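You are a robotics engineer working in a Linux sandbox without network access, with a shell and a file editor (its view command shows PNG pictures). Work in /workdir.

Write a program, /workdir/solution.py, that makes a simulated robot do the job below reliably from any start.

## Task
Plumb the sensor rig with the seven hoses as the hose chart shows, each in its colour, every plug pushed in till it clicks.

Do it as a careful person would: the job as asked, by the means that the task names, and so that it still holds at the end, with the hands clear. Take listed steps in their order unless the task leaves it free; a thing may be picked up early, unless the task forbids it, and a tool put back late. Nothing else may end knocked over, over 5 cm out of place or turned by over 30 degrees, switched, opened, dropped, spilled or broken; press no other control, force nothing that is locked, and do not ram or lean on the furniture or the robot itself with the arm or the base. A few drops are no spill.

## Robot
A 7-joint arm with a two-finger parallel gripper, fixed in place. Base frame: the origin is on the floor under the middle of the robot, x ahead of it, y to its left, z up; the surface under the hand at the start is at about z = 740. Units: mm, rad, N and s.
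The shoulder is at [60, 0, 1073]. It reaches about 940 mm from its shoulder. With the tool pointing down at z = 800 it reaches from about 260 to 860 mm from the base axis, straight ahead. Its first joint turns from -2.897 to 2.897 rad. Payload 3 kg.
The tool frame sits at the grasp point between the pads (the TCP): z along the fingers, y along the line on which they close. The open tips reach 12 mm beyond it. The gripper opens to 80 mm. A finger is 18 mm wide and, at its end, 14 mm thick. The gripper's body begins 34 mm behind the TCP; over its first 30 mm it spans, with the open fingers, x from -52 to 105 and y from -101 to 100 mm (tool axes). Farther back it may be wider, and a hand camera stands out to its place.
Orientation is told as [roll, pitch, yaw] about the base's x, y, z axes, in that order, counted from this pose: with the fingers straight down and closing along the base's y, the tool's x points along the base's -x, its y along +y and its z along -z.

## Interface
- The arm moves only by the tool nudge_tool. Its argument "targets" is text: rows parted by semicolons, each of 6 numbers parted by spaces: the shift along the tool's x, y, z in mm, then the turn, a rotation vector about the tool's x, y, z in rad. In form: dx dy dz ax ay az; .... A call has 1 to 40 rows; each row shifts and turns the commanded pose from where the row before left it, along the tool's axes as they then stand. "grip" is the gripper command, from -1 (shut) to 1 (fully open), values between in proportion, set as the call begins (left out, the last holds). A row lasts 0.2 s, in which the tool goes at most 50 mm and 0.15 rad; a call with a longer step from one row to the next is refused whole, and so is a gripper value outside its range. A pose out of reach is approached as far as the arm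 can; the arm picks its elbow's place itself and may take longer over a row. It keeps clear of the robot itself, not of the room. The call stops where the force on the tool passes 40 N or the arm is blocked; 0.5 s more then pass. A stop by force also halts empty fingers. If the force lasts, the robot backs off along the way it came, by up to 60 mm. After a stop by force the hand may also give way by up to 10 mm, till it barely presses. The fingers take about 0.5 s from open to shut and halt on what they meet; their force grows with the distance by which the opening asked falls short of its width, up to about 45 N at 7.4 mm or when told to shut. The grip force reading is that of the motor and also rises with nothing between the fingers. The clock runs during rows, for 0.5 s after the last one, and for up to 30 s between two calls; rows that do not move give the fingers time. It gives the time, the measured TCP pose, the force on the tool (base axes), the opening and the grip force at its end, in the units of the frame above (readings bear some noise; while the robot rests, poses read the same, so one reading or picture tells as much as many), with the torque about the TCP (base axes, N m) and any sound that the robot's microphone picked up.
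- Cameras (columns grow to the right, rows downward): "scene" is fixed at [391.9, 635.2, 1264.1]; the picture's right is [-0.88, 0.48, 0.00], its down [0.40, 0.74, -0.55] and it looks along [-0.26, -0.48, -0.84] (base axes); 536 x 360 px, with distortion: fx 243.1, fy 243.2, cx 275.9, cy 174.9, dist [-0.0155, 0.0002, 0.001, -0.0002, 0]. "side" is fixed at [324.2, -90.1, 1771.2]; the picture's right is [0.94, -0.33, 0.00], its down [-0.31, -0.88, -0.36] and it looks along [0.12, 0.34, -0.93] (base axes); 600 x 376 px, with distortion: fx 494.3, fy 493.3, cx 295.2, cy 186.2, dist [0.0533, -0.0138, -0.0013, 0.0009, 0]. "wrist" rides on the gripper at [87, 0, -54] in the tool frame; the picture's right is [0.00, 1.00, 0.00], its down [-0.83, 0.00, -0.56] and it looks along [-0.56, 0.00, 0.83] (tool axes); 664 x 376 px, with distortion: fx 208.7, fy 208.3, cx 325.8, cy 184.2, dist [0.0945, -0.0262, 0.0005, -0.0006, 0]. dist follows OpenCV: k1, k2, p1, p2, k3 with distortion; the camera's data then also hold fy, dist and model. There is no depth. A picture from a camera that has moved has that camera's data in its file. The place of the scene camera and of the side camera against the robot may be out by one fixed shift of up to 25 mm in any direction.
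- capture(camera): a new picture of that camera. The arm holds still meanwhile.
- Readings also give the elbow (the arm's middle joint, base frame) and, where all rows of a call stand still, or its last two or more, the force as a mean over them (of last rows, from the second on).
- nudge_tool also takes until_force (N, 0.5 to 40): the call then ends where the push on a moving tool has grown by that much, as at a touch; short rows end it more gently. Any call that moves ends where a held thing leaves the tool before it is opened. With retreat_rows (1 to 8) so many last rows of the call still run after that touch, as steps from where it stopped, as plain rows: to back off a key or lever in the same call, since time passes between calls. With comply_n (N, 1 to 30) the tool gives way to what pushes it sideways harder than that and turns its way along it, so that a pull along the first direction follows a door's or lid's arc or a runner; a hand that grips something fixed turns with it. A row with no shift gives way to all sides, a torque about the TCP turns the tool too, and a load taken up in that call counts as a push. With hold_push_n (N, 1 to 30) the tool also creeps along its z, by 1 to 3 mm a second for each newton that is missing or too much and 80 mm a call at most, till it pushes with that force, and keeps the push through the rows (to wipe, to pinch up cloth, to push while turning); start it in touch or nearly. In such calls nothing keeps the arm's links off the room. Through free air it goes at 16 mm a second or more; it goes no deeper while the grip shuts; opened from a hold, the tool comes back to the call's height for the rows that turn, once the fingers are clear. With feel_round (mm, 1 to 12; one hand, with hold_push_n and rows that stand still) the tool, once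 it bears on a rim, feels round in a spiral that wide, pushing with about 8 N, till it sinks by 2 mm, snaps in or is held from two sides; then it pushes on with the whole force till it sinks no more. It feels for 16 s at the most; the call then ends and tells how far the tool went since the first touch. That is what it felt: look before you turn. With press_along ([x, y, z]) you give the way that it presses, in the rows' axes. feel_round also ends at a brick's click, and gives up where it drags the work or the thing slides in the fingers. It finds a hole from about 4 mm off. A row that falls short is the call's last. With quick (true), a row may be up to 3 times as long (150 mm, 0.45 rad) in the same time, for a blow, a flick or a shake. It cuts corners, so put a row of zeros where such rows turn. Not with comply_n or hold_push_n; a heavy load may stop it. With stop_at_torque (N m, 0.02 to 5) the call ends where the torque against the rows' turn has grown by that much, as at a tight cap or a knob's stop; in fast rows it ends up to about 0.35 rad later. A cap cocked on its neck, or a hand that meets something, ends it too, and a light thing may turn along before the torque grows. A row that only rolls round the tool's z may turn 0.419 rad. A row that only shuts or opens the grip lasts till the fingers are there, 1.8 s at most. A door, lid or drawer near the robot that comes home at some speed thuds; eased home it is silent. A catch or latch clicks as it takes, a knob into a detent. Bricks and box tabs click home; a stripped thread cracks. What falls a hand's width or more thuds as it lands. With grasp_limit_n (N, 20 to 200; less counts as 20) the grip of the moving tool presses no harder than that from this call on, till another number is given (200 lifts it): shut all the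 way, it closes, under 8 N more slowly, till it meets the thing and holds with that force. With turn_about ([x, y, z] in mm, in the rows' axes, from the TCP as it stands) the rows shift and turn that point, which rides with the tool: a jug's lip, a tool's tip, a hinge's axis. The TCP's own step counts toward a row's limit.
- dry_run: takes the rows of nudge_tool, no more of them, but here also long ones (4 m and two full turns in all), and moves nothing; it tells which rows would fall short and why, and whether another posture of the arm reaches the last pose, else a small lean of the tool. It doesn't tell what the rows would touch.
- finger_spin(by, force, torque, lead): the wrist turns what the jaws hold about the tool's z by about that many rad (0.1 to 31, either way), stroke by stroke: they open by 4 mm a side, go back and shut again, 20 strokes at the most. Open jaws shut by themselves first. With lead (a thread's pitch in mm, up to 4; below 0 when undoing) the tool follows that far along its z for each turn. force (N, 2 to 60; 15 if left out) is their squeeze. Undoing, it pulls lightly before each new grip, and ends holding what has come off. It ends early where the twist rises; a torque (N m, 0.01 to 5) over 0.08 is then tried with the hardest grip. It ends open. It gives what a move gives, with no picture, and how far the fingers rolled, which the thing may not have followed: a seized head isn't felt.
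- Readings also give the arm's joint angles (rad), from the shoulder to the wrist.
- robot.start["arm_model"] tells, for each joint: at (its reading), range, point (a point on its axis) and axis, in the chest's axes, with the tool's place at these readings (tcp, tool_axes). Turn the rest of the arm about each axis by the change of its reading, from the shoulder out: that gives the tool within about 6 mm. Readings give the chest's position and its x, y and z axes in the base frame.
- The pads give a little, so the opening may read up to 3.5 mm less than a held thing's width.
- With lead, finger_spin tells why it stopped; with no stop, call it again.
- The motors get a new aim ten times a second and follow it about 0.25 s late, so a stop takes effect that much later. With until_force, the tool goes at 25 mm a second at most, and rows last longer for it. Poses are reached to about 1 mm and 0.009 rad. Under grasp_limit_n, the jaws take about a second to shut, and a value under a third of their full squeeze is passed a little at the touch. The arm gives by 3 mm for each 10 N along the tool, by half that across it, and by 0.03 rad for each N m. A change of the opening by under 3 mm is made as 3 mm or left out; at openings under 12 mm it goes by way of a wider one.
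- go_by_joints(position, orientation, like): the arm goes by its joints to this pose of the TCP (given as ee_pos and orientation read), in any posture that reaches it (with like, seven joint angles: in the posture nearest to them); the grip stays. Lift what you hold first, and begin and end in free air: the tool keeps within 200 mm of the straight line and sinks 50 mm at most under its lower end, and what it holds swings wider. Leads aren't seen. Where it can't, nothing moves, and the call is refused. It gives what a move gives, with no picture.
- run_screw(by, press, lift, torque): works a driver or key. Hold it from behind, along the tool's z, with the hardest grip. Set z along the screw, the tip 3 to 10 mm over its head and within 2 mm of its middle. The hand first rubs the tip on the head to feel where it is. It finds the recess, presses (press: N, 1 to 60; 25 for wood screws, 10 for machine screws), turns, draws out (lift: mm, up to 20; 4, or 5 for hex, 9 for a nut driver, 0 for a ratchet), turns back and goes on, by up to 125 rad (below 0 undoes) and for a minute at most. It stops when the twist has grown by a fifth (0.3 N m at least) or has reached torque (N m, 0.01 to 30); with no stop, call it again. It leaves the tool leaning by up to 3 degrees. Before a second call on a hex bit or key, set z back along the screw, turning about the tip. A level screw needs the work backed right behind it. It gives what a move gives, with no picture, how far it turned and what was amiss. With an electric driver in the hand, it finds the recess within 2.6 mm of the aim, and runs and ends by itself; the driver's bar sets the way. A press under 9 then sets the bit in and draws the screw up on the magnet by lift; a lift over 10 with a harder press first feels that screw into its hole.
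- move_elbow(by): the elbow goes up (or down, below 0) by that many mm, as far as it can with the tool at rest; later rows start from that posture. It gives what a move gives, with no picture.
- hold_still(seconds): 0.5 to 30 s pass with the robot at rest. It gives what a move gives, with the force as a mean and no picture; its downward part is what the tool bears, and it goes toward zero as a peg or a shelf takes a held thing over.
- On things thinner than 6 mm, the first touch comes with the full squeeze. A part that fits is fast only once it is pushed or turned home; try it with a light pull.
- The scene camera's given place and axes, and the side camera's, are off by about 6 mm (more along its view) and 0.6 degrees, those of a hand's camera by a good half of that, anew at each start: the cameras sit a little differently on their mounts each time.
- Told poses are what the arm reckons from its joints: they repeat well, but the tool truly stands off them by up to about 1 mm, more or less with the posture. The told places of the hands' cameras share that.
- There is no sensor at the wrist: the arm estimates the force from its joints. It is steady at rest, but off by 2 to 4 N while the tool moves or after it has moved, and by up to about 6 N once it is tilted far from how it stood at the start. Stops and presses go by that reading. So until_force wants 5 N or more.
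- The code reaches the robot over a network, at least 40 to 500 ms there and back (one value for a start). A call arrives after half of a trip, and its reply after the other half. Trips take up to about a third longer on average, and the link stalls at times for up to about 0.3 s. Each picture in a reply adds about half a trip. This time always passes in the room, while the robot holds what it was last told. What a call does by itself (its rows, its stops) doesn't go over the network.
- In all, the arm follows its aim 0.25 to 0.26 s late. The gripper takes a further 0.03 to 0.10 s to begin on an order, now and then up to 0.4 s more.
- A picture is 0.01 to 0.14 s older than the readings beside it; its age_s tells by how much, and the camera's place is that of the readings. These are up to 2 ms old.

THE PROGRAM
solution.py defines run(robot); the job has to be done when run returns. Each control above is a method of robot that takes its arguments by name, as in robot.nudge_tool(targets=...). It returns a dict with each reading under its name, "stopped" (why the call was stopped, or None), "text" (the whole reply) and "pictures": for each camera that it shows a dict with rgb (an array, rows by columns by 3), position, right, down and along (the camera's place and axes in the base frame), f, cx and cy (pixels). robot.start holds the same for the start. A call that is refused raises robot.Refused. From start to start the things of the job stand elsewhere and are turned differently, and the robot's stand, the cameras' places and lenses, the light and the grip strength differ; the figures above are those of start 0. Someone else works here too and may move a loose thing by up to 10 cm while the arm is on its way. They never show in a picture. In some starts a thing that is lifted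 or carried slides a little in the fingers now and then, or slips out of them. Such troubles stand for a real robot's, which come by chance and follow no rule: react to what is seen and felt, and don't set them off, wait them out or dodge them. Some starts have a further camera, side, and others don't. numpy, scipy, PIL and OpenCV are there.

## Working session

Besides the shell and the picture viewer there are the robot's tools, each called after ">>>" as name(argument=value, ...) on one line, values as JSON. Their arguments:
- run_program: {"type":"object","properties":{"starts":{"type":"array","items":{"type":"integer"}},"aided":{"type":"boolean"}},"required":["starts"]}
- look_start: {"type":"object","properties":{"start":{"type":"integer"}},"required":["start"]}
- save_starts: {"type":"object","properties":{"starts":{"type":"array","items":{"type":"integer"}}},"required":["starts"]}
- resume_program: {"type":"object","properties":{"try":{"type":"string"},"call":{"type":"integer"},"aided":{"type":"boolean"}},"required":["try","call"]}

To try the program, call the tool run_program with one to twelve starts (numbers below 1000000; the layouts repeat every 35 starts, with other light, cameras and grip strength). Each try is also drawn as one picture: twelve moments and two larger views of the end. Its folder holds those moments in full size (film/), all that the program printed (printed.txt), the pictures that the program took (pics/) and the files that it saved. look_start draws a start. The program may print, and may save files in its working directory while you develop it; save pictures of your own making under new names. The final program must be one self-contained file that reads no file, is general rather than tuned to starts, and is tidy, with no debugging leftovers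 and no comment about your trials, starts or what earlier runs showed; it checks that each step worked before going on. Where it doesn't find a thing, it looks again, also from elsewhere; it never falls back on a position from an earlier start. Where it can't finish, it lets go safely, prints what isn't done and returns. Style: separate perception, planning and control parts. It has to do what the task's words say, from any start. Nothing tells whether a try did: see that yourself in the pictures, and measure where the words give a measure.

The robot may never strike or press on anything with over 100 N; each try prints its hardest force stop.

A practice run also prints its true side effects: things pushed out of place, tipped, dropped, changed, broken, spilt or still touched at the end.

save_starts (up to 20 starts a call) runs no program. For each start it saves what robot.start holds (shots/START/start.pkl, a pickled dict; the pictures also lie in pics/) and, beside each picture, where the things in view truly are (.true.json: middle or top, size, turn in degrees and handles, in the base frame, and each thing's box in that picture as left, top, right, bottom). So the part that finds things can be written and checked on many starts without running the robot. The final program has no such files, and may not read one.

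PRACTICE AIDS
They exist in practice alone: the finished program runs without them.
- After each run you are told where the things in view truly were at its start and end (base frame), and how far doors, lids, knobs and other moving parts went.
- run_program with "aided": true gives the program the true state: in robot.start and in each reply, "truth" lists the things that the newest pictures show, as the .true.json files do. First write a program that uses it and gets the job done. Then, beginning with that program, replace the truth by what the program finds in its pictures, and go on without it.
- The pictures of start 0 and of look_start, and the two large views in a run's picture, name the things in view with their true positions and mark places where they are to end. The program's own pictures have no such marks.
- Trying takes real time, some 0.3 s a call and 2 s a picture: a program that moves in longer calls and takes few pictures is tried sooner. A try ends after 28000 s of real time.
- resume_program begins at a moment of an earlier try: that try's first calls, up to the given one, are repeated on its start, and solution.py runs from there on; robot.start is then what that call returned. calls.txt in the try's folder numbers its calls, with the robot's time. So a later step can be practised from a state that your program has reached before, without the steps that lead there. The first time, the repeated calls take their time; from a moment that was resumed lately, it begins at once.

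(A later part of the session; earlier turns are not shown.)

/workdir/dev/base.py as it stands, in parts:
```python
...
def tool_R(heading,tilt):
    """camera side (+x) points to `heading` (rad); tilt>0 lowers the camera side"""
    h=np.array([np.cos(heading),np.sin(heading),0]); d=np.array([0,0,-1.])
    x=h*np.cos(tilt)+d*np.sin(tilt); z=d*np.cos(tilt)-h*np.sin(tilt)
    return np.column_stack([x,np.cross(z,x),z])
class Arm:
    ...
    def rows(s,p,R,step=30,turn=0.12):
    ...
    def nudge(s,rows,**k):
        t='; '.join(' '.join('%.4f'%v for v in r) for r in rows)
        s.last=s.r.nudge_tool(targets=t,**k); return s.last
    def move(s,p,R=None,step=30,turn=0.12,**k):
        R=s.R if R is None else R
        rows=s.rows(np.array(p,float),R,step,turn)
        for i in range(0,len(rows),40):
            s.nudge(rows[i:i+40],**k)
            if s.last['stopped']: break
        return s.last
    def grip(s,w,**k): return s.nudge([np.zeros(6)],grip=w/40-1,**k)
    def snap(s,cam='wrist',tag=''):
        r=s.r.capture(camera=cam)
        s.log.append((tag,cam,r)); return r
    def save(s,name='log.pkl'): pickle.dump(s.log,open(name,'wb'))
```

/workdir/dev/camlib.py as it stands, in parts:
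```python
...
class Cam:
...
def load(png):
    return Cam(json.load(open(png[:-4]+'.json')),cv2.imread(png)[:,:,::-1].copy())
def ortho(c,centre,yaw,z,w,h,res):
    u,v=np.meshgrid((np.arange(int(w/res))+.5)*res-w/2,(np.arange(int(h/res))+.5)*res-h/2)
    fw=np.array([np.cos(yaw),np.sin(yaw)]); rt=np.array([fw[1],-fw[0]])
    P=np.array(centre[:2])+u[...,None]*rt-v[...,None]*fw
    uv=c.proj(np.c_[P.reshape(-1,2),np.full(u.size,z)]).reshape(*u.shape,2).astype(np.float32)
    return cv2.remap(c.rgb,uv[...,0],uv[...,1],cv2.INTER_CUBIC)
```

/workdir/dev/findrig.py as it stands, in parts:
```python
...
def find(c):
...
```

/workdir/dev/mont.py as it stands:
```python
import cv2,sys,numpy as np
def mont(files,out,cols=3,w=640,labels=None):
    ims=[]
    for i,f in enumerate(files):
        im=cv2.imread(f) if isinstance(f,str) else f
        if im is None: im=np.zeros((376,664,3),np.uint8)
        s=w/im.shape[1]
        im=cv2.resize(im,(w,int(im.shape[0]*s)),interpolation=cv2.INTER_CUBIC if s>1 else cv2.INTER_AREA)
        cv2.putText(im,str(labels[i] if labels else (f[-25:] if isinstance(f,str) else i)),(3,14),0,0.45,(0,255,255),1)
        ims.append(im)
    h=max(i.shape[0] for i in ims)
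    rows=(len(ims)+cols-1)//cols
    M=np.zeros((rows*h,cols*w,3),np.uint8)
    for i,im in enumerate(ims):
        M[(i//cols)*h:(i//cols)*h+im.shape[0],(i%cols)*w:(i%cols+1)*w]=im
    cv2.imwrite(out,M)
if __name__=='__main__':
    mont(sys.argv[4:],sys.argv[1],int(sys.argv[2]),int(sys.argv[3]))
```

```bash
cd /workdir && cat >> dev/base.py <<'EOF'
    def path(s,poses,**k):
        p0,Ra=s.p,s.R; rows=[]
        for p,R in poses:
            rows.append(np.r_[Ra.T@(p-p0),Rot.from_matrix(Ra.T@R).as_rotvec()]); p0,Ra=p,R
        return s.nudge(rows,**k)
EOF
cat > dev/e8.py <<'EOF'
FW=np.radians(45.09); V=np.array([478.7,223.76,796.8])
fw=np.array([np.cos(FW),np.sin(FW),0]); lf=np.array([-fw[1],fw[0],0]); UP=np.array([0,0,1.])
PORTS={'1':(32,38,0),'2':(32,-38,0),'3':(-32,38,0),'4':(-32,-38,0),'V':(0,0,0),'A':(28.2,-119.3,-10.4),'B':(28.2,-175.5,-10.4),'C':(-30,-119.3,-10.4),'D':(-30,-175.5,-10.4)}
def port(n): f,l,z=PORTS[n]; return V+f*fw+l*lf+z*UP
def run(robot):
    a=Arm(robot)
    def tru():
        T=[t for t in a.last['truth'] if t['name']==col+' hose plug']; T.sort(key=lambda t:np.linalg.norm(t['centre']-a.p)); return T[0]
    def st(tag):
        t=tru(); F=np.array(a.last.get('mean force',a.last['force'])); B=np.column_stack([hv,np.cross(UP,hv),UP])
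        print(tag,'F',(F@B).round(1),a.last['grip_width'],'tip',((a.p+a.R@tip-P)@B).round(1),'true c',((t['centre']-P)@B).round(1),'in hand',(a.R.T@(t['centre']-a.p)).round(1),'tilt',t['tilt'],a.last.get('heard',''),(a.last['stopped'] or '')[:20])
    for col,c,th,pn,hdg in (('yellow',(316,285,754.3),0,'4',250),('red',(367,336,754.3),20,'1',120)):
        h=np.radians(-44.5); ax=np.array([np.cos(h),np.sin(h),0]); th=np.radians(th)
        a.grip(28,grasp_limit_n=200)
        c=np.array(c); R=tool_R(h,-th)
        a.move(a.p+UP*80); a.move(c+UP*150,R); a.snap('wrist')
        T=[t for t in a.last['truth'] if t['name']==col+' hose plug']; T.sort(key=lambda t:np.linalg.norm(t['centre']-c)); print(T[0]); c=np.array(T[0]['centre'],float); c[2]=754.4
        tcp=c-ax*(4+5*np.sin(th))+UP*(12*np.cos(th)+9*np.sin(th)-5.5)
        a.move(tcp+UP*15,R); a.move(tcp,R,step=5); a.snap('wrist')
        a.grip(0)
        g=a.R.T@(c-a.p); d=a.R.T@ax; tip=g+d*21; print('g',g,'tip',tip)
        a.move(a.p+UP*200)
        hd=FW+np.radians(hdg); hv=np.array([np.cos(hd),np.sin(hd),0]); yv=np.cross(UP,hv); phi=np.pi/2-th
        P=port(pn); t0=np.radians(18); t1=np.radians(5)
        R2=tool_R(hd,t0)
        a.move(P+UP*60-hv*14-R2@tip,R2); a.snap('wrist'); a.move(P-UP*8-hv*14-R2@tip,R2,step=15); st('beside'); a.snap('wrist')
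        a.move(a.p+hv*12,step=1,until_force=5,grasp_limit_n=20); st('touch')
        L=25.; piv=tip-d*L; T=a.p+a.R@tip; lean=phi-t0
        n=int(np.degrees(lean)/8)
        for i in range(1,n+1):
            b=lean*(1-i/n); t=t0+(t1-t0)*max(0,2*i/n-1); Ri=tool_R(hd,t)
            q=T+hv*(1.5-2.2*i/n)+L*(UP*np.cos(b)-hv*np.sin(b))
            a.path([(q-Ri@piv,Ri)]*3); st('swing %.0f'%np.degrees(b))
        a.grip(0,grasp_limit_n=200); st('firm'); a.snap('wrist')
        a.move(a.p+UP*15-hv*2); st('up'); a.snap('wrist')
        g=a.R.T@(tru()['centre']-a.p); g[1]=0; d=a.R.T@-UP; tip=g+21*d
        for dx,dy in ((0,0),(3,0),(-3,0),(0,3),(0,-3),(2.5,2.5)) if col=='yellow' else ((2,-2),):
            a.move(P+UP*2+hv*dx+yv*dy-a.R@tip); a.move(P+UP*0+hv*dx+yv*dy-a.R@tip); st('over %s %s'%(dx,dy)); t_=a.last['time_s']
            a.nudge([np.zeros(6)]*40,hold_push_n=10 if col=='yellow' else 30,feel_round=5,press_along=list(d)); st('   felt %.1f'%(a.last['time_s']-t_)); print(a.last['text'][:260].replace('\n',' '))
            if col=='yellow': a.move(a.p+UP*8); st('   up')
        if col=='yellow':
            a.move(P+UP*0-a.R@tip); a.nudge([np.zeros(6)]*40,hold_push_n=30,feel_round=5,press_along=list(d)); st('   final'); print(a.last['text'][:260].replace('\n',' '))
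        a.snap('wrist')
        a.grip(24); a.move(a.p+UP*60); st('end'); a.snap('wrist'); a.snap('scene')
    a.save()
EOF
cat dev/base.py dev/e8.py > solution.py
```

```text
(no output)
```

>>> run_program(starts=[0], aided=true)

```text
start 0: the program ran to its end; ended at 192 s after 90 calls; force stops 3, the hardest at 66 N; side effects: none; picture: runs/010_start0/film.png
truly, at the start (base frame, mm): red hose middle [288.0, 388.0, 751.0]; red hose plug middle [340.0, 309.0, 754.0], turned 45.0 degrees; red hose plug middle [367.0, 336.0, 754.0], turned -135.0 degrees; white hose middle [829.0, -22.0, 751.0]; white hose plug middle [756.0, 37.0, 754.0], turned -140.0 degrees; white hose plug middle [785.0, 61.0, 754.0], turned 39.0 degrees; white hose middle [759.0, -79.0, 751.0]; white hose plug middle [686.0, -20.0, 754.0], turned -140.0 degrees; white hose plug middle [716.0, 4.0, 754.0], turned 39.0 degrees; white hose middle [690.0, -136.0, 751.0]; white hose plug middle [617.0, -77.0, 754.0], turned -140.0 degrees; white hose plug middle [646.0, -53.0, 754.0], turned 39.0 degrees; yellow hose middle [237.0, 336.0, 751.0]; yellow hose plug middle [289.0, 258.0, 754.0], turned -133.0 degrees; yellow hose plug middle [316.0, 285.0, 754.0], turned -134.0 degrees; green hose middle [390.0, 489.0, 751.0]
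truly, at the end (base frame, mm): red hose middle [501.0, 371.0, 776.0]; red hose plug middle [409.0, 334.0, 755.0], turned -50.0 degrees; red hose plug middle [469.0, 279.0, 802.0], turned -20.0 degrees; white hose middle [829.0, -22.0, 751.0]; white hose plug middle [756.0, 37.0, 754.0], turned -140.0 degrees; white hose plug middle [785.0, 61.0, 754.0], turned 39.0 degrees; white hose middle [759.0, -79.0, 751.0]; white hose plug middle [686.0, -20.0, 754.0], turned -140.0 degrees; white hose plug middle [716.0, 4.0, 754.0], turned 39.0 degrees; white hose middle [690.0, -136.0, 751.0]; white hose plug middle [617.0, -77.0, 754.0], turned -140.0 degrees; white hose plug middle [646.0, -53.0, 754.0], turned 39.0 degrees; yellow hose middle [426.0, 281.0, 769.0]; yellow hose plug middle [312.0, 250.0, 755.0], turned -64.0 degrees; yellow hose plug middle [478.0, 177.0, 801.0], turned 10.0 degrees; green hose middle [390.0, 489.0, 751.0]
 90  
   final F [ 1.3 -1.1  6.8] 11.5 tip [ -3.5  -0.1 -18.1] true c [-3.3 -0.7  4.2] in hand [3.  0.4 6.2] tilt 90  stopped in row 38: t
time_s: 148.5 ee_pos: [480.4, 179.4, 807.4] orientation: [-0.002, -0.085, 1.993] force: [-0.3, -3.0, 0.7] mean force: [-0.45, -1.66, 6.8] torque: [0.23, -0.09, -0.05] grip_width: 11.5 gripper_force: 44.8 joint angles: [0.965, 0.342, -0.496, 2.492, 0.646, 0.415
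end F [ 0.9 -0.7 -1.3] 23.5 tip [-3.6 -0.1 41. ] true c [-4.6 -3.4  4.2] in hand [ 6.8  3.2 65.2] tilt 97  
{'name': 'red hose plug', 'centre': [367.0, 336.0, 754.0], 'size': [13.0, 13.0, 42.0], 'yaw': -135.0, 'tilt': 90, 'foot_top_z': [748.0, 761.0]}
g [ 2.12179549 -0.83183016  9.71267432] tip [21.85564929 -0.73181232 16.89355244]
beside F [1.  4.2 0.4] 11.5 tip [-14.8   0.5  -8.1] true c [-29.5  -0.4   5.2] in hand [3.7 0.2 8.9] tilt 53  
touch F [ 0.7  1.5 -1. ] 12.0 tip [-9.2  0.7 -7.5] true c [-24.2  -1.    5.2] in hand [3.7 0.9 9.4] tilt 53  stopped in row 9: th
swing 43 F [-7.5  1.7 -2. ] 12.2 tip [-8.3  1.2 -5.3] true c [-23.5   0.2   7.2] in hand [3.5 0.3 9.8] tilt 50  
swing 35 F [-8.5  4.5  2.1] 12.2 tip [-3.1  1.1 -0.9] true c [-20.3   0.   10.2] in hand [ 2.   0.4 11.9] tilt 36  
swing 26 F [-6.2  4.3  1.7] 12.2 tip [ 1.1  0.7 -0.6] true c [-18.1  -0.4   9.2] in hand [ 0.6  0.3 13.4] tilt 27  
swing 17 F [-4.2  4.4 -0.6] 12.2 tip [5.2 0.3 1.1] true c [-15.9  -0.9   9.2] in hand [-0.6  0.4 13.9] tilt 21  
swing 9 F [-0.2  2.1 -0.3] 12.2 tip [9.2 0.4 5.6] true c [-14.   -0.4  11.2] in hand [-1.9 -0.1 15.1] tilt 15  
swing 0 F [-1.9  2.2 -0.6] 12.2 tip [12.9  0.6  7. ] true c [-12.8  -1.1  11.2] in hand [-4.1  0.9 15. ] tilt 9  
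firm F [-1.3  2.2 -1.4] 11.8 tip [12.8  0.4  7.1] true c [-12.8  -1.1  11.2] in hand [-4.   0.7 15. ] tilt 9  
up F [ 1.   2.  -0.5] 11.8 tip [11.3  0.4 22.5] true c [-14.   -0.4  26.2] in hand [-3.6  0.1 15.4] tilt 9  
over 2 -2 F [ 0.3  1.7 -0.9] 11.8 tip [ 2.6 -2.2 -0.1] true c [ 2.3 -3.3 21.2] in hand [-3.9  1.1 15.1] tilt 9  
   felt 8.5 F [ 2.2  2.8 11.2] 11.8 tip [  6.9  -3.8 -12.1] true c [ 8.9 -4.6  9.2] in hand [-2.4  0.7 14.9] tilt 14  stopped in row 40: i
time_s: 189.4 ee_pos: [462.8, 280.4, 820.5] orientation: [-0.002, -0.119, -0.262] force: [-1.9, -2.5, 4.2] mean force: [-2.82, -2.17, 11.19] torque: [0.13, -0.03, -0.08] grip_width: 11.8 gripper_force: 44.9 joint angles: [0.88, 0.316, -0.246, 2.47, -0.065, 0.2
end F [ 2.7  2.7 -1.6] 23.7 tip [ 6.7 -4.1 47.1] true c [ 6.7 -4.2  5.2] in hand [ 3.   0.1 77.9] tilt 77
```

```bash
cd /workdir; cat $(ls -d runs/* | tail -1)/printed.txt | head -c 9000
```

```text
{'name': 'yellow hose plug', 'centre': [316.0, 285.0, 754.0], 'size': [13.0, 13.0, 42.0], 'yaw': -134.0, 'tilt': 90, 'foot_top_z': [748.0, 761.0]}
g [ 3.18222656 -0.05860114  7.2       ] tip [24.18197228 -0.16194459  7.2       ]
beside F [ 1.  -0.9  4.5] 11.5 tip [-12.4  -0.4  -6. ] true c [-32.   -0.5   0.2] in hand [ 3.7 -0.   7.3] tilt 72  
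touch F [ 1.5 -5.6 -0.3] 12.0 tip [-12.1  -0.9  -4.6] true c [-32.4  -1.4   2.2] in hand [2.8 0.2 7.1] tilt 72  stopped in row 2: th
swing 64 F [ 1.5 -1.9 -0.3] 12.0 tip [-9.6  0.1 -3.3] true c [-29.7  -0.5   3.2] in hand [3.1 0.4 7.2] tilt 72  
swing 56 F [ 1.6 -0.6  0.1] 12.0 tip [-8.1 -0.3  1.8] true c [-27.9  -1.3   8.2] in hand [3.4 0.8 7.2] tilt 72  
swing 48 F [-0.2 -0.5 -0.2] 12.0 tip [-6.1 -1.5  4.6] true c [-26.1  -2.2  11.2] in hand [3.2 0.4 7.1] tilt 72  
swing 40 F [ 1.  -1.3 -0.4] 12.0 tip [-3.8 -0.7  7. ] true c [-23.4  -1.2  13.2] in hand [3.6 0.4 7.4] tilt 72  
swing 32 F [ 1.2 -0.7 -0.8] 12.0 tip [-0.9 -1.1  9.9] true c [-21.2  -1.1  16.2] in hand [ 2.9 -0.1  7. ] tilt 73  
swing 24 F [ 0.6 -1.4 -0.4] 12.0 tip [ 1.7 -0.2 12.7] true c [-19.   -1.1  17.2] in hand [3.  0.6 7.6] tilt 77  
swing 16 F [ 2.6 -0.5 -1.6] 12.0 tip [ 5.5 -0.5 14.8] true c [-15.4  -0.5  18.2] in hand [ 3.  -0.1  7.8] tilt 79  
swing 8 F [ 1.9 -1.5 -0.1] 12.0 tip [ 8.7 -1.3 15.8] true c [-11.8  -2.2  19.2] in hand [3.4 0.7 6.7] tilt 82  
swing 0 F [0.4 0.9 0.7] 12.0 tip [12.2 -0.6 18.6] true c [-9.1 -1.3 20.2] in hand [2.8 0.6 7.4] tilt 85  
firm F [0.2 1.1 0.7] 11.5 tip [12.3 -0.7 18.6] true c [-9.1 -1.3 20.2] in hand [2.7 0.5 7.4] tilt 85  
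up F [ 0.9 -2.2 -0.8] 11.5 tip [10.8 -1.3 33.7] true c [-10.5  -1.8  35.2] in hand [2.9 0.4 7.5] tilt 85  
over 0 0 F [ 0.4 -1.7 -1.4] 11.5 tip [-0.3  0.2  0.2] true c [ 0.2 -0.1 21.2] in hand [3.4 0.3 7.4] tilt 85  
   felt 18.5 F [ 1.4 -1.7  7.3] 11.5 tip [ -5.9   0.7 -17.2] true c [-5.1  0.2  4.2] in hand [3.7 0.4 7. ] tilt 88  
time_s: 50.3 ee_pos: [480.1, 182.0, 808.3] orientation: [0.0, -0.08, 2.0] force: [-6.4, -2.5, 11.1] mean force: [-0.99, -2.01, 7.34] torque: [-0.16, -0.22, -0.09] grip_width: 11.5 gripper_force: 45.2 joint angles: [1.243, 0.424, -0.747, 2.464, 0.84, 0.499, -2.
   up F [ 1.4 -2.3 -0.4] 11.5 tip [ -6.2   0.6 -12.2] true c [-6.   0.6  9.2] in hand [3.  0.  7.1] tilt 88  
over 3 0 F [ 0.2 -2.  -0.9] 11.5 tip [ 3.4 -0.3 -0.2] true c [ 3.4 -0.5 21.2] in hand [2.8 0.2 7.1] tilt 88  
   felt 18.4 F [ 1.  -1.5  7.4] 11.5 tip [ -2.2  -0.6 -17.5] true c [-2.4 -1.1  4.2] in hand [2.7 0.5 6.8] tilt 88  
time_s: 71.0 ee_pos: [480.6, 178.2, 808.0] orientation: [0.002, -0.08, 2.002] force: [-6.4, -2.9, 12.7] mean force: [-0.93, -1.54, 7.36] torque: [-0.28, -0.16, -0.11] grip_width: 11.5 gripper_force: 45.0 joint angles: [1.18, 0.4, -0.696, 2.473, 0.791, 0.478, -
   up F [-0.3  0.3 -0.5] 11.5 tip [ -2.    0.  -12.4] true c [-2.  -0.2  9.2] in hand [2.8 0.2 6.9] tilt 88  
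over -3 0 F [-0.3 -0.7  1.5] 11.5 tip [-2.5  0.7  0.1] true c [-2.  -0.2 22.2] in hand [3.3 0.9 6.3] tilt 88  
   felt 18.3 F [ 0.7 -1.8  7.3] 11.5 tip [ -8.3   0.8 -18.3] true c [-8.3  0.5  4.2] in hand [2.8 0.2 6. ] tilt 90  
time_s: 91.6 ee_pos: [479.2, 184.2, 807.2] orientation: [0.0, -0.082, 2.004] force: [-1.8, -3.2, 4.1] mean force: [-1.39, -1.39, 7.26] torque: [0.04, -0.17, 0.09] grip_width: 11.5 gripper_force: 45.0 joint angles: [1.127, 0.382, -0.635, 2.475, 0.752, 0.457, -2
   up F [ 0.  -1.3 -0.5] 11.5 tip [ -8.7   1.3 -11.8] true c [-8.3  0.5 10.2] in hand [3.2 0.7 6.5] tilt 90  
over 0 3 F [ 2.4 -3.1 -0.1] 11.5 tip [-0.2  3.5  0.2] true c [-0.3  3.4 22.2] in hand [2.7 0.  6.5] tilt 90  
   felt 18.4 F [ 0.9 -1.9  7.6] 11.5 tip [ -2.7   0.8 -18.3] true c [-2.9  0.2  4.2] in hand [2.6 0.5 6. ] tilt 90  
time_s: 112.3 ee_pos: [481.6, 179.1, 807.2] orientation: [-0.002, -0.082, 1.993] force: [-1.4, -4.6, 7.0] mean force: [-1.38, -1.6, 7.58] torque: [0.17, -0.09, -0.09] grip_width: 11.5 gripper_force: 44.9 joint angles: [1.061, 0.368, -0.585, 2.48, 0.714, 0.44, 
   up F [ 0.2 -2.1  1. ] 11.5 tip [ -4.    0.4 -12.4] true c [-3.3 -0.7  9.2] in hand [3.5 1.  6.8] tilt 90  
over 0 -3 F [-0.4 -1.7  1.7] 11.5 tip [-0.7 -2.9 -0.7] true c [-0.1 -3.3 22.2] in hand [3.2 0.3 5.5] tilt 90  
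   felt 18.4 F [ 0.5 -1.5  7.5] 11.5 tip [ -7.1  -1.4 -18.1] true c [-6.9 -1.2  4.2] in hand [ 3.  -0.3  6.2] tilt 90  
time_s: 133.0 ee_pos: [477.7, 182.1, 807.4] orientation: [-0.002, -0.084, 1.995] force: [-1.6, -2.0, 4.3] mean force: [-1.17, -1.1, 7.51] torque: [0.0, -0.23, -0.11] grip_width: 11.5 gripper_force: 45.0 joint angles: [1.014, 0.349, -0.534, 2.494, 0.677, 0.421,
   up F [ 2.3 -2.1 -1.2] 11.5 tip [ -6.3  -1.3 -12.1] true c [-6.  -1.6 10.2] in hand [3.1 0.3 6.2] tilt 90  
over 2.5 2.5 F [-0.5 -2.9  0.1] 11.5 tip [2.3 2.7 0.5] true c [ 2.4  2.2 23.2] in hand [2.8 0.4 5.8] tilt 90  
   felt 3.5 F [ 0.7 -2.8  3.8] 11.5 tip [  1.9   5.2 -18.2] true c [2.4 4.4 4.2] in hand [3.2 0.7 6. ] tilt 90  stopped in row 15: t
time_s: 138.8 ee_pos: [487.5, 176.7, 807.3] orientation: [-0.002, -0.085, 1.995] force: [-0.5, -1.4, -0.4] mean force: [-2.2, -1.84, 3.79] torque: [0.08, -0.09, -0.01] grip_width: 11.5 gripper_force: 44.9 joint angles: [0.979, 0.36, -0.522, 2.471, 0.663, 0.431
   up F [ 0.1 -2.8 -0.9] 11.5 tip [  1.8   4.9 -10.3] true c [ 2.4  4.4 12.2] in hand [3.3 0.4 5.9] tilt 90  
   final F [ 1.3 -1.1  6.8] 11.5 tip [ -3.5  -0.1 -18.1] true c [-3.3 -0.7  4.2] in hand [3.  0.4 6.2] tilt 90  stopped in row 38: t
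time_s: 148.5 ee_pos: [480.4, 179.4, 807.4] orientation: [-0.002, -0.085, 1.993] force: [-0.3, -3.0, 0.7] mean force: [-0.45, -1.66, 6.8] torque: [0.23, -0.09, -0.05] grip_width: 11.5 gripper_force: 44.8 joint angles: [0.965, 0.342, -0.496, 2.492, 0.646, 0.415
end F [ 0.9 -0.7 -1.3] 23.5 tip [-3.6 -0.1 41. ] true c [-4.6 -3.4  4.2] in hand [ 6.8  3.2 65.2] tilt 97  
{'name': 'red hose plug', 'centre': [367.0, 336.0, 754.0], 'size': [13.0, 13.0, 42.0], 'yaw': -135.0, 'tilt': 90, 'foot_top_z': [748.0, 761.0]}
g [ 2.12179549 -0.83183016  9.71267432] tip [21.85564929 -0.73181232 16.89355244]
beside F [1.  4.2 0.4] 11.5 tip [-14.8   0.5  -8.1] true c [-29.5  -0.4   5.2] in hand [3.7 0.2 8.9] tilt 53  
touch F [ 0.7  1.5 -1. ] 12.0 tip [-9.2  0.7 -7.5] true c [-24.2  -1.    5.2] in hand [3.7 0.9 9.4] tilt 53  stopped in row 9: th
swing 43 F [-7.5  1.7 -2. ] 12.2 tip [-8.3  1.2 -5.3] true c [-23.5   0.2   7.2] in hand [3.5 0.3 9.8] tilt 50  
swing 35 F [-8.5  4.5  2.1] 12.2 tip [-3.1  1.1 -0.9] true c [-20.3   0.   10.2] in hand [ 2.   0.4 11.9] tilt 36  
swing 26 F [-6.2  4.3  1.7] 12.2 tip [ 1.1  0.7 -0.6] true c [-18.1  -0.4   9.2] in hand [ 0.6  0.3 13.4] tilt 27  
swing 17 F [-4.2  4.4 -0.6] 12.2 tip [5.2 0.3 1.1] true c [-15.9  -0.9   9.2] in hand [-0.6  0.4 13.9] tilt 21  
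swing 9 F [-0.2  2.1 -0.3] 12.2 tip [9.2 0.4 5.6] true c [-14.   -0.4  11.2] in hand [-1.9 -0.1 15.1] tilt 15  
swing 0 F [-1.9  2.2 -0.6] 12.2 tip [12.9  0.6  7. ] true c [-12.8  -1.1  11.2] in hand [-4.1  0.9 15. ] tilt 9  
firm F [-1.3  2.2 -1.4] 11.8 tip [12.8  0.4  7.1] true c [-12.8  -1.1  11.2] in hand [-4.   0.7 15. ] tilt 9  
up F [ 1.   2.  -0.5] 11.8 tip [11.3  0.4 22.5] true c [-14.   -0.4  26.2] in hand [-3.6  0.1 15.4] tilt 9  
over 2 -2 F [ 0.3  1.7 -0.9] 11.8 tip [ 2.6 -2.2 -0.1] true c [ 2.3 -3.3 21.2] in hand [-3.9  1.1 15.1] tilt 9  
   felt 8.5 F [ 2.2  2.8 11.2] 11.8 tip [  6.9  -3.8 -12.1] true c [ 8.9 -4.6  9.2] in hand [-2.4  0.7 14.9] tilt 14  stopped in row 40: i
time_s: 189.4 ee_pos: [462.8, 280.4, 820.5] orientation: [-0.002, -0.119, -0.262] force: [-1.9, -2.5, 4.2] mean force: [-2.82, -2.17, 11.19] torque: [0.13, -0.03, -0.08] grip_width: 11.8 gripper_force: 44.9 joint angles: [0.88, 0.316, -0.246, 2.47, -0.065, 0.2
end F [ 2.7  2.7 -1.6] 23.7 tip [ 6.7 -4.1 47.1] true c [ 6.7 -4.2  5.2] in hand [ 3.   0.1 77.9] tilt 77  
```

```bash
cd /workdir && python3 dev/mont.py view/a.png 5 380 $(for i in $(seq 0 34); do echo shots/$i/pics/000_wrist.png; done)
```

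```text
(no output)
```

View /workdir/view/a.png

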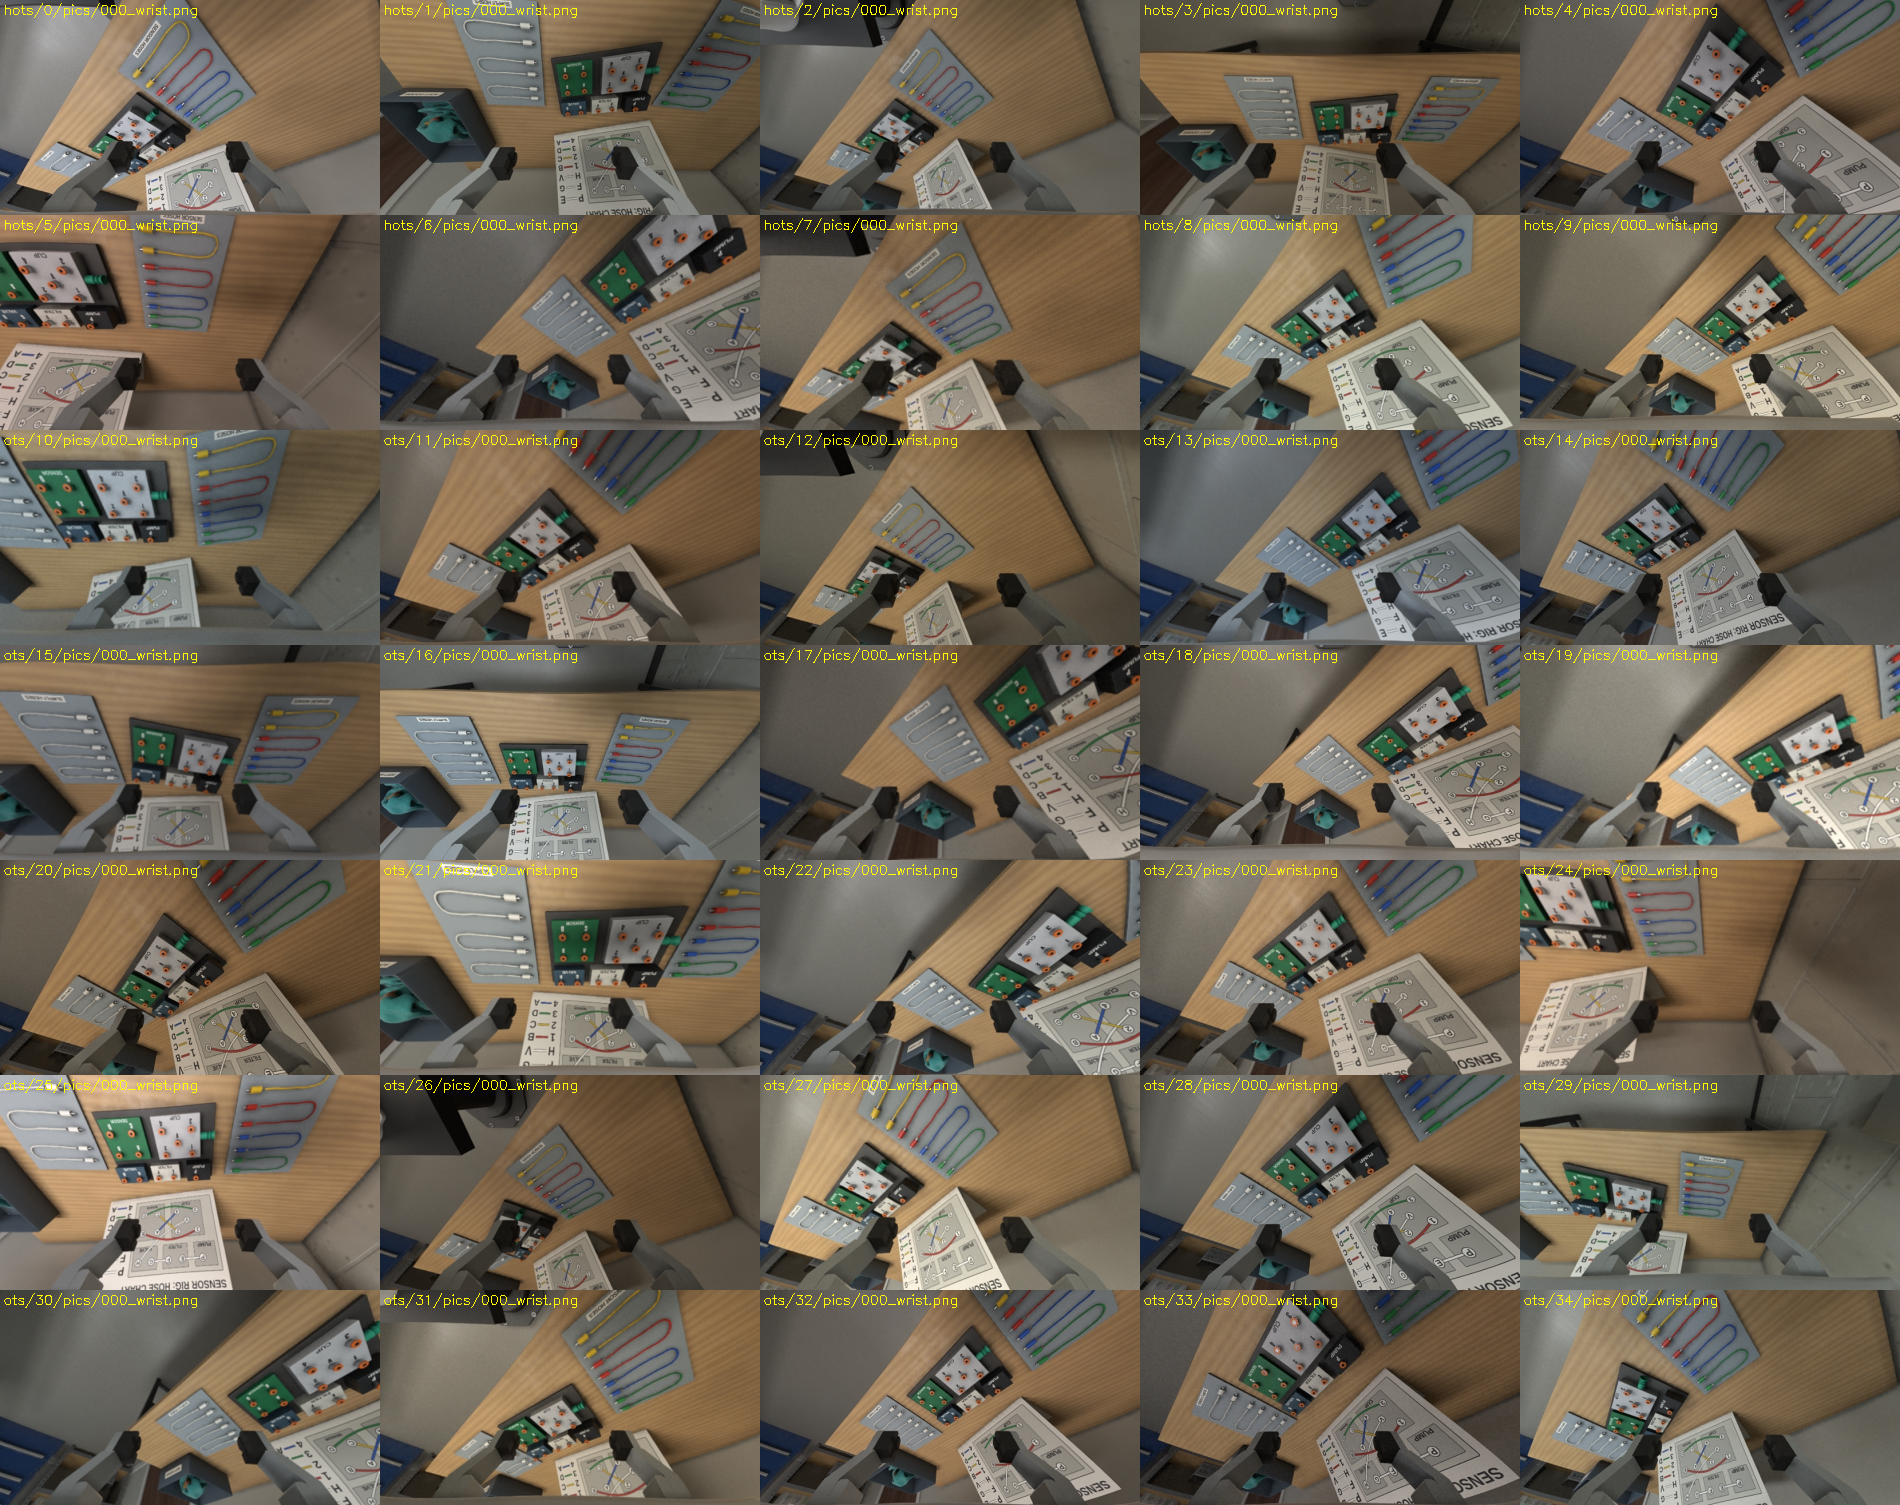

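```bash
cd /workdir && cat > dev/surround.py <<'EOF'
import sys; sys.path.insert(0,'/workdir/dev')
from findrig import *
from mont import mont
ims=[]
for i in range(35):
    s=pickle.load(open(f'/workdir/shots/{i}/start.pkl','rb'))
    c=Cam(s['pictures']['side']); v,x,y,yaw=find(c); yaw=np.radians(yaw)
    cen=np.array([x,y])+100*np.array([np.cos(yaw),np.sin(yaw)])
    o=ortho(c,cen,yaw,744,1400,700,3.5).copy()
    for f in (-100,0,100,200,300): cv2.line(o,(0,int((450-f)/3.5)),(400,int((450-f)/3.5)),(255,255,0) if f==200 else (90,90,90),1) if f in(-100,200) else 0
    for l in (-500,-300,300,500): cv2.line(o,(int((700-l)/3.5),0),(int((700-l)/3.5),200),(90,90,90),1)
    ims.append(o[:,:,::-1].copy())
mont(ims,'view/a.png',5,400)
EOF
python3 dev/surround.py; python3 - <<'EOF'
import pickle
s=pickle.load(open('/workdir/shots/3/start.pkl','rb'))
print({k:(v if k not in('pictures','text') else '...') for k,v in s.items()})
EOF
```

```text
{'stopped': None, 'text': '...', 'time_s': 0.0, 'ee_pos': [385.8, -204.7, 1081.9], 'orientation': [0.002, 0.0, -0.002], 'force': [0.1, 0.0, 0.0], 'torque': [0.0, 0.01, 0.0], 'grip_width': 79.9, 'gripper_force': 0.0, 'joint angles': [-0.394, -0.518, -0.154, 2.552, -0.084, 1.107, -0.489], 'elbow': [-24.0, 21.2, 1388.1], 'chest position': [-0.2, -0.0, 1073.1], 'chest axes': [[1.0, 0.0004, 0.0], [-0.0004, 1.0, 0.0], [0.0, 0.0, 1.0]], 'pictures': '...', 'arm_model': {'at': [-0.39427, -0.51836, -0.15376, 2.5508, -0.0836, 1.10567, -0.48869], 'range': [[-2.86234, 2.86234], [-1.72788, 1.72788], [-2.86234, 2.86234], [0.10472, 3.03687], [-2.86234, 2.86234], [-0.57596, 3.12414], [-3.64774, 2.07694]], 'point': [[60.0, 0.0, 0.0], [60.0, 0.0, 0.0], [-84.6, 60.1, 274.5], [-24.0, 21.3, 314.9], [308.1, -163.7, 216.0], [308.1, -163.7, 216.0], [385.7, -205.0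, 109.0]], 'axis': [[0.0, 0.0, 1.0], [0.3841, 0.9233, 0.0], [-0.4575, 0.1903, 0.8686], [0.5023, 0.8613, 0.0759], [0.7886, -0.4204, -0.4487], [0.471, 0.8821, 0.0013], [0.0004, 0.0012, -1.0]], 'slides': [False, False, False, False, False, False, False], 'tcp': [385.8, -204.9, 9.0], 'tool_axes': [[-1.0, 0.0018, -0.0004], [0.0018, 1.0, 0.0012], [0.0004, 0.0012, -1.0]]}}
```

View /workdir/view/a.png

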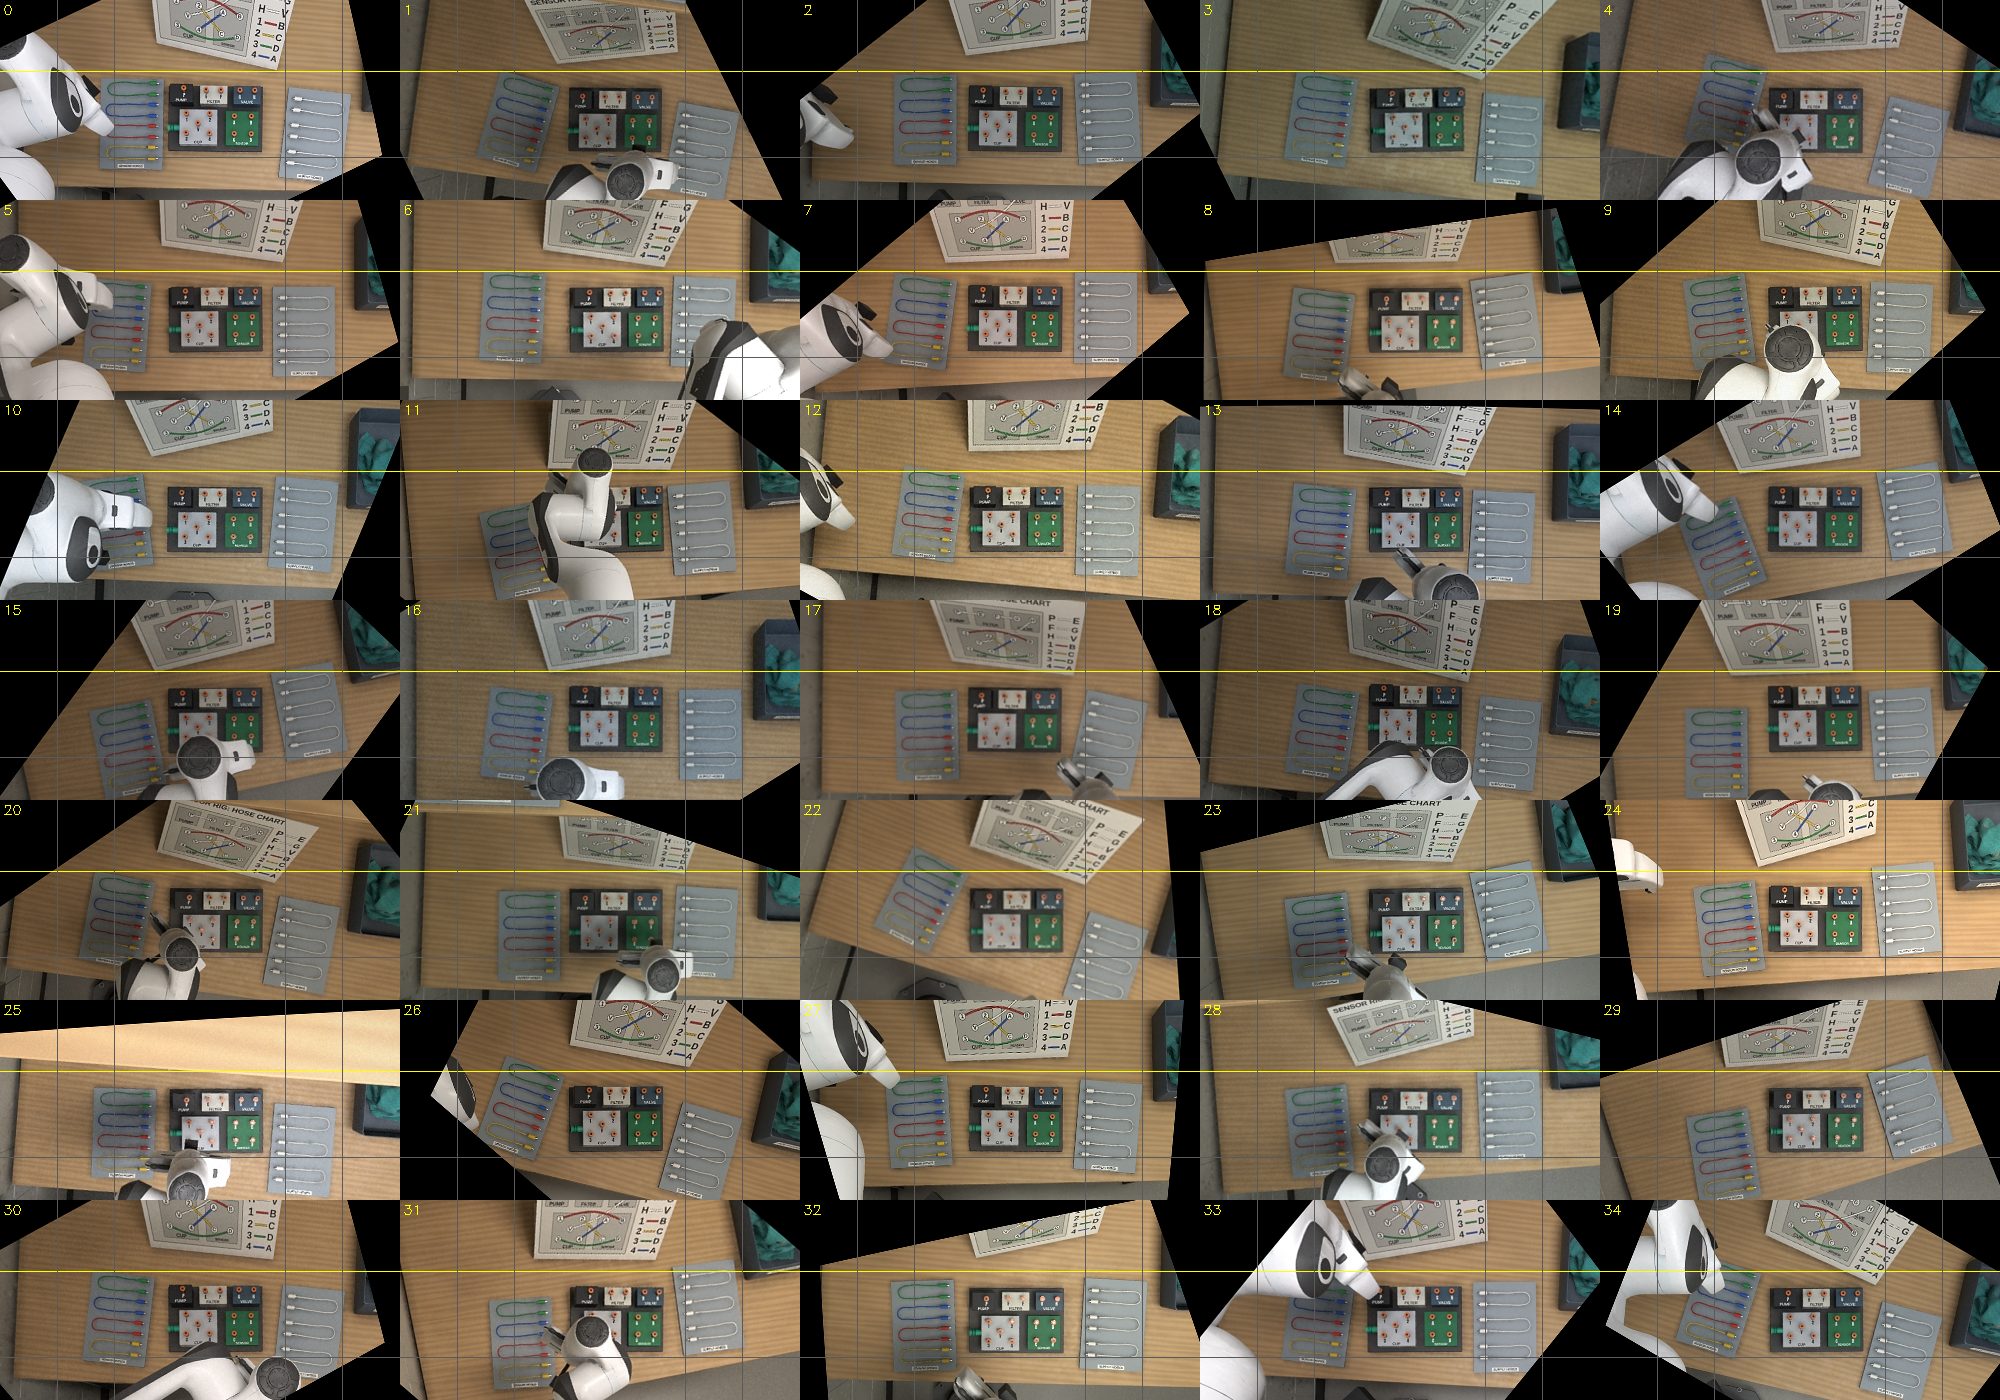

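```bash
cd /workdir && python3 dev/mont.py view/a.png 3 560 shots/25/pics/000_side.png shots/25/pics/000_scene.png shots/21/pics/000_side.png shots/3/pics/000_scene.png shots/29/pics/000_scene.png shots/22/pics/000_scene.png; for i in 25 21; do python3 -c "
import json;d=json.load(open('/workdir/shots/$i/pics/000_side.json'));print(d['position'],d['along'])"; done; python3 -c "
import pickle;r=pickle.load(open('/workdir/dev/rigs.pkl','rb'));print({k:tuple(round(float(x)) for x in v) for k,v in r.items()})"
```

```text
[716.2, -140.9, 2083.8] [-0.2503, -0.0328, -0.9676]
[583.9, -176.5, 2137.6] [-0.1768, 0.0516, -0.9829]
{0: (466, 223, 44), 1: (460, -128, 8), 2: (457, 217, 46), 3: (604, -44, 6), 4: (481, 175, 56), 5: (448, -98, 0), 6: (418, 235, 46), 7: (454, 208, 42), 8: (508, 274, 38), 9: (466, 280, 50), 10: (520, -128, 2), 11: (538, 223, 42), 12: (532, 217, 50), 13: (523, 223, 46), 14: (430, 298, 34), 15: (619, -41, -12), 16: (637, -56, 0), 17: (427, 298, 46), 18: (457, 292, 50), 19: (505, 322, 40), 20: (490, 238, 52), 21: (457, -98, 0), 22: (496, 325, 62), 23: (490, 193, 36), 24: (466, -134, -4), 25: (481, -158, 4), 26: (460, 298, 60), 27: (481, 199, 44), 28: (481, 262, 40), 29: (676, -92, -18), 30: (487, 196, 48), 31: (421, 346, 34), 32: (499, 307, 46), 33: (400, 268, 48), 34: (517, 202, 58)}
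```

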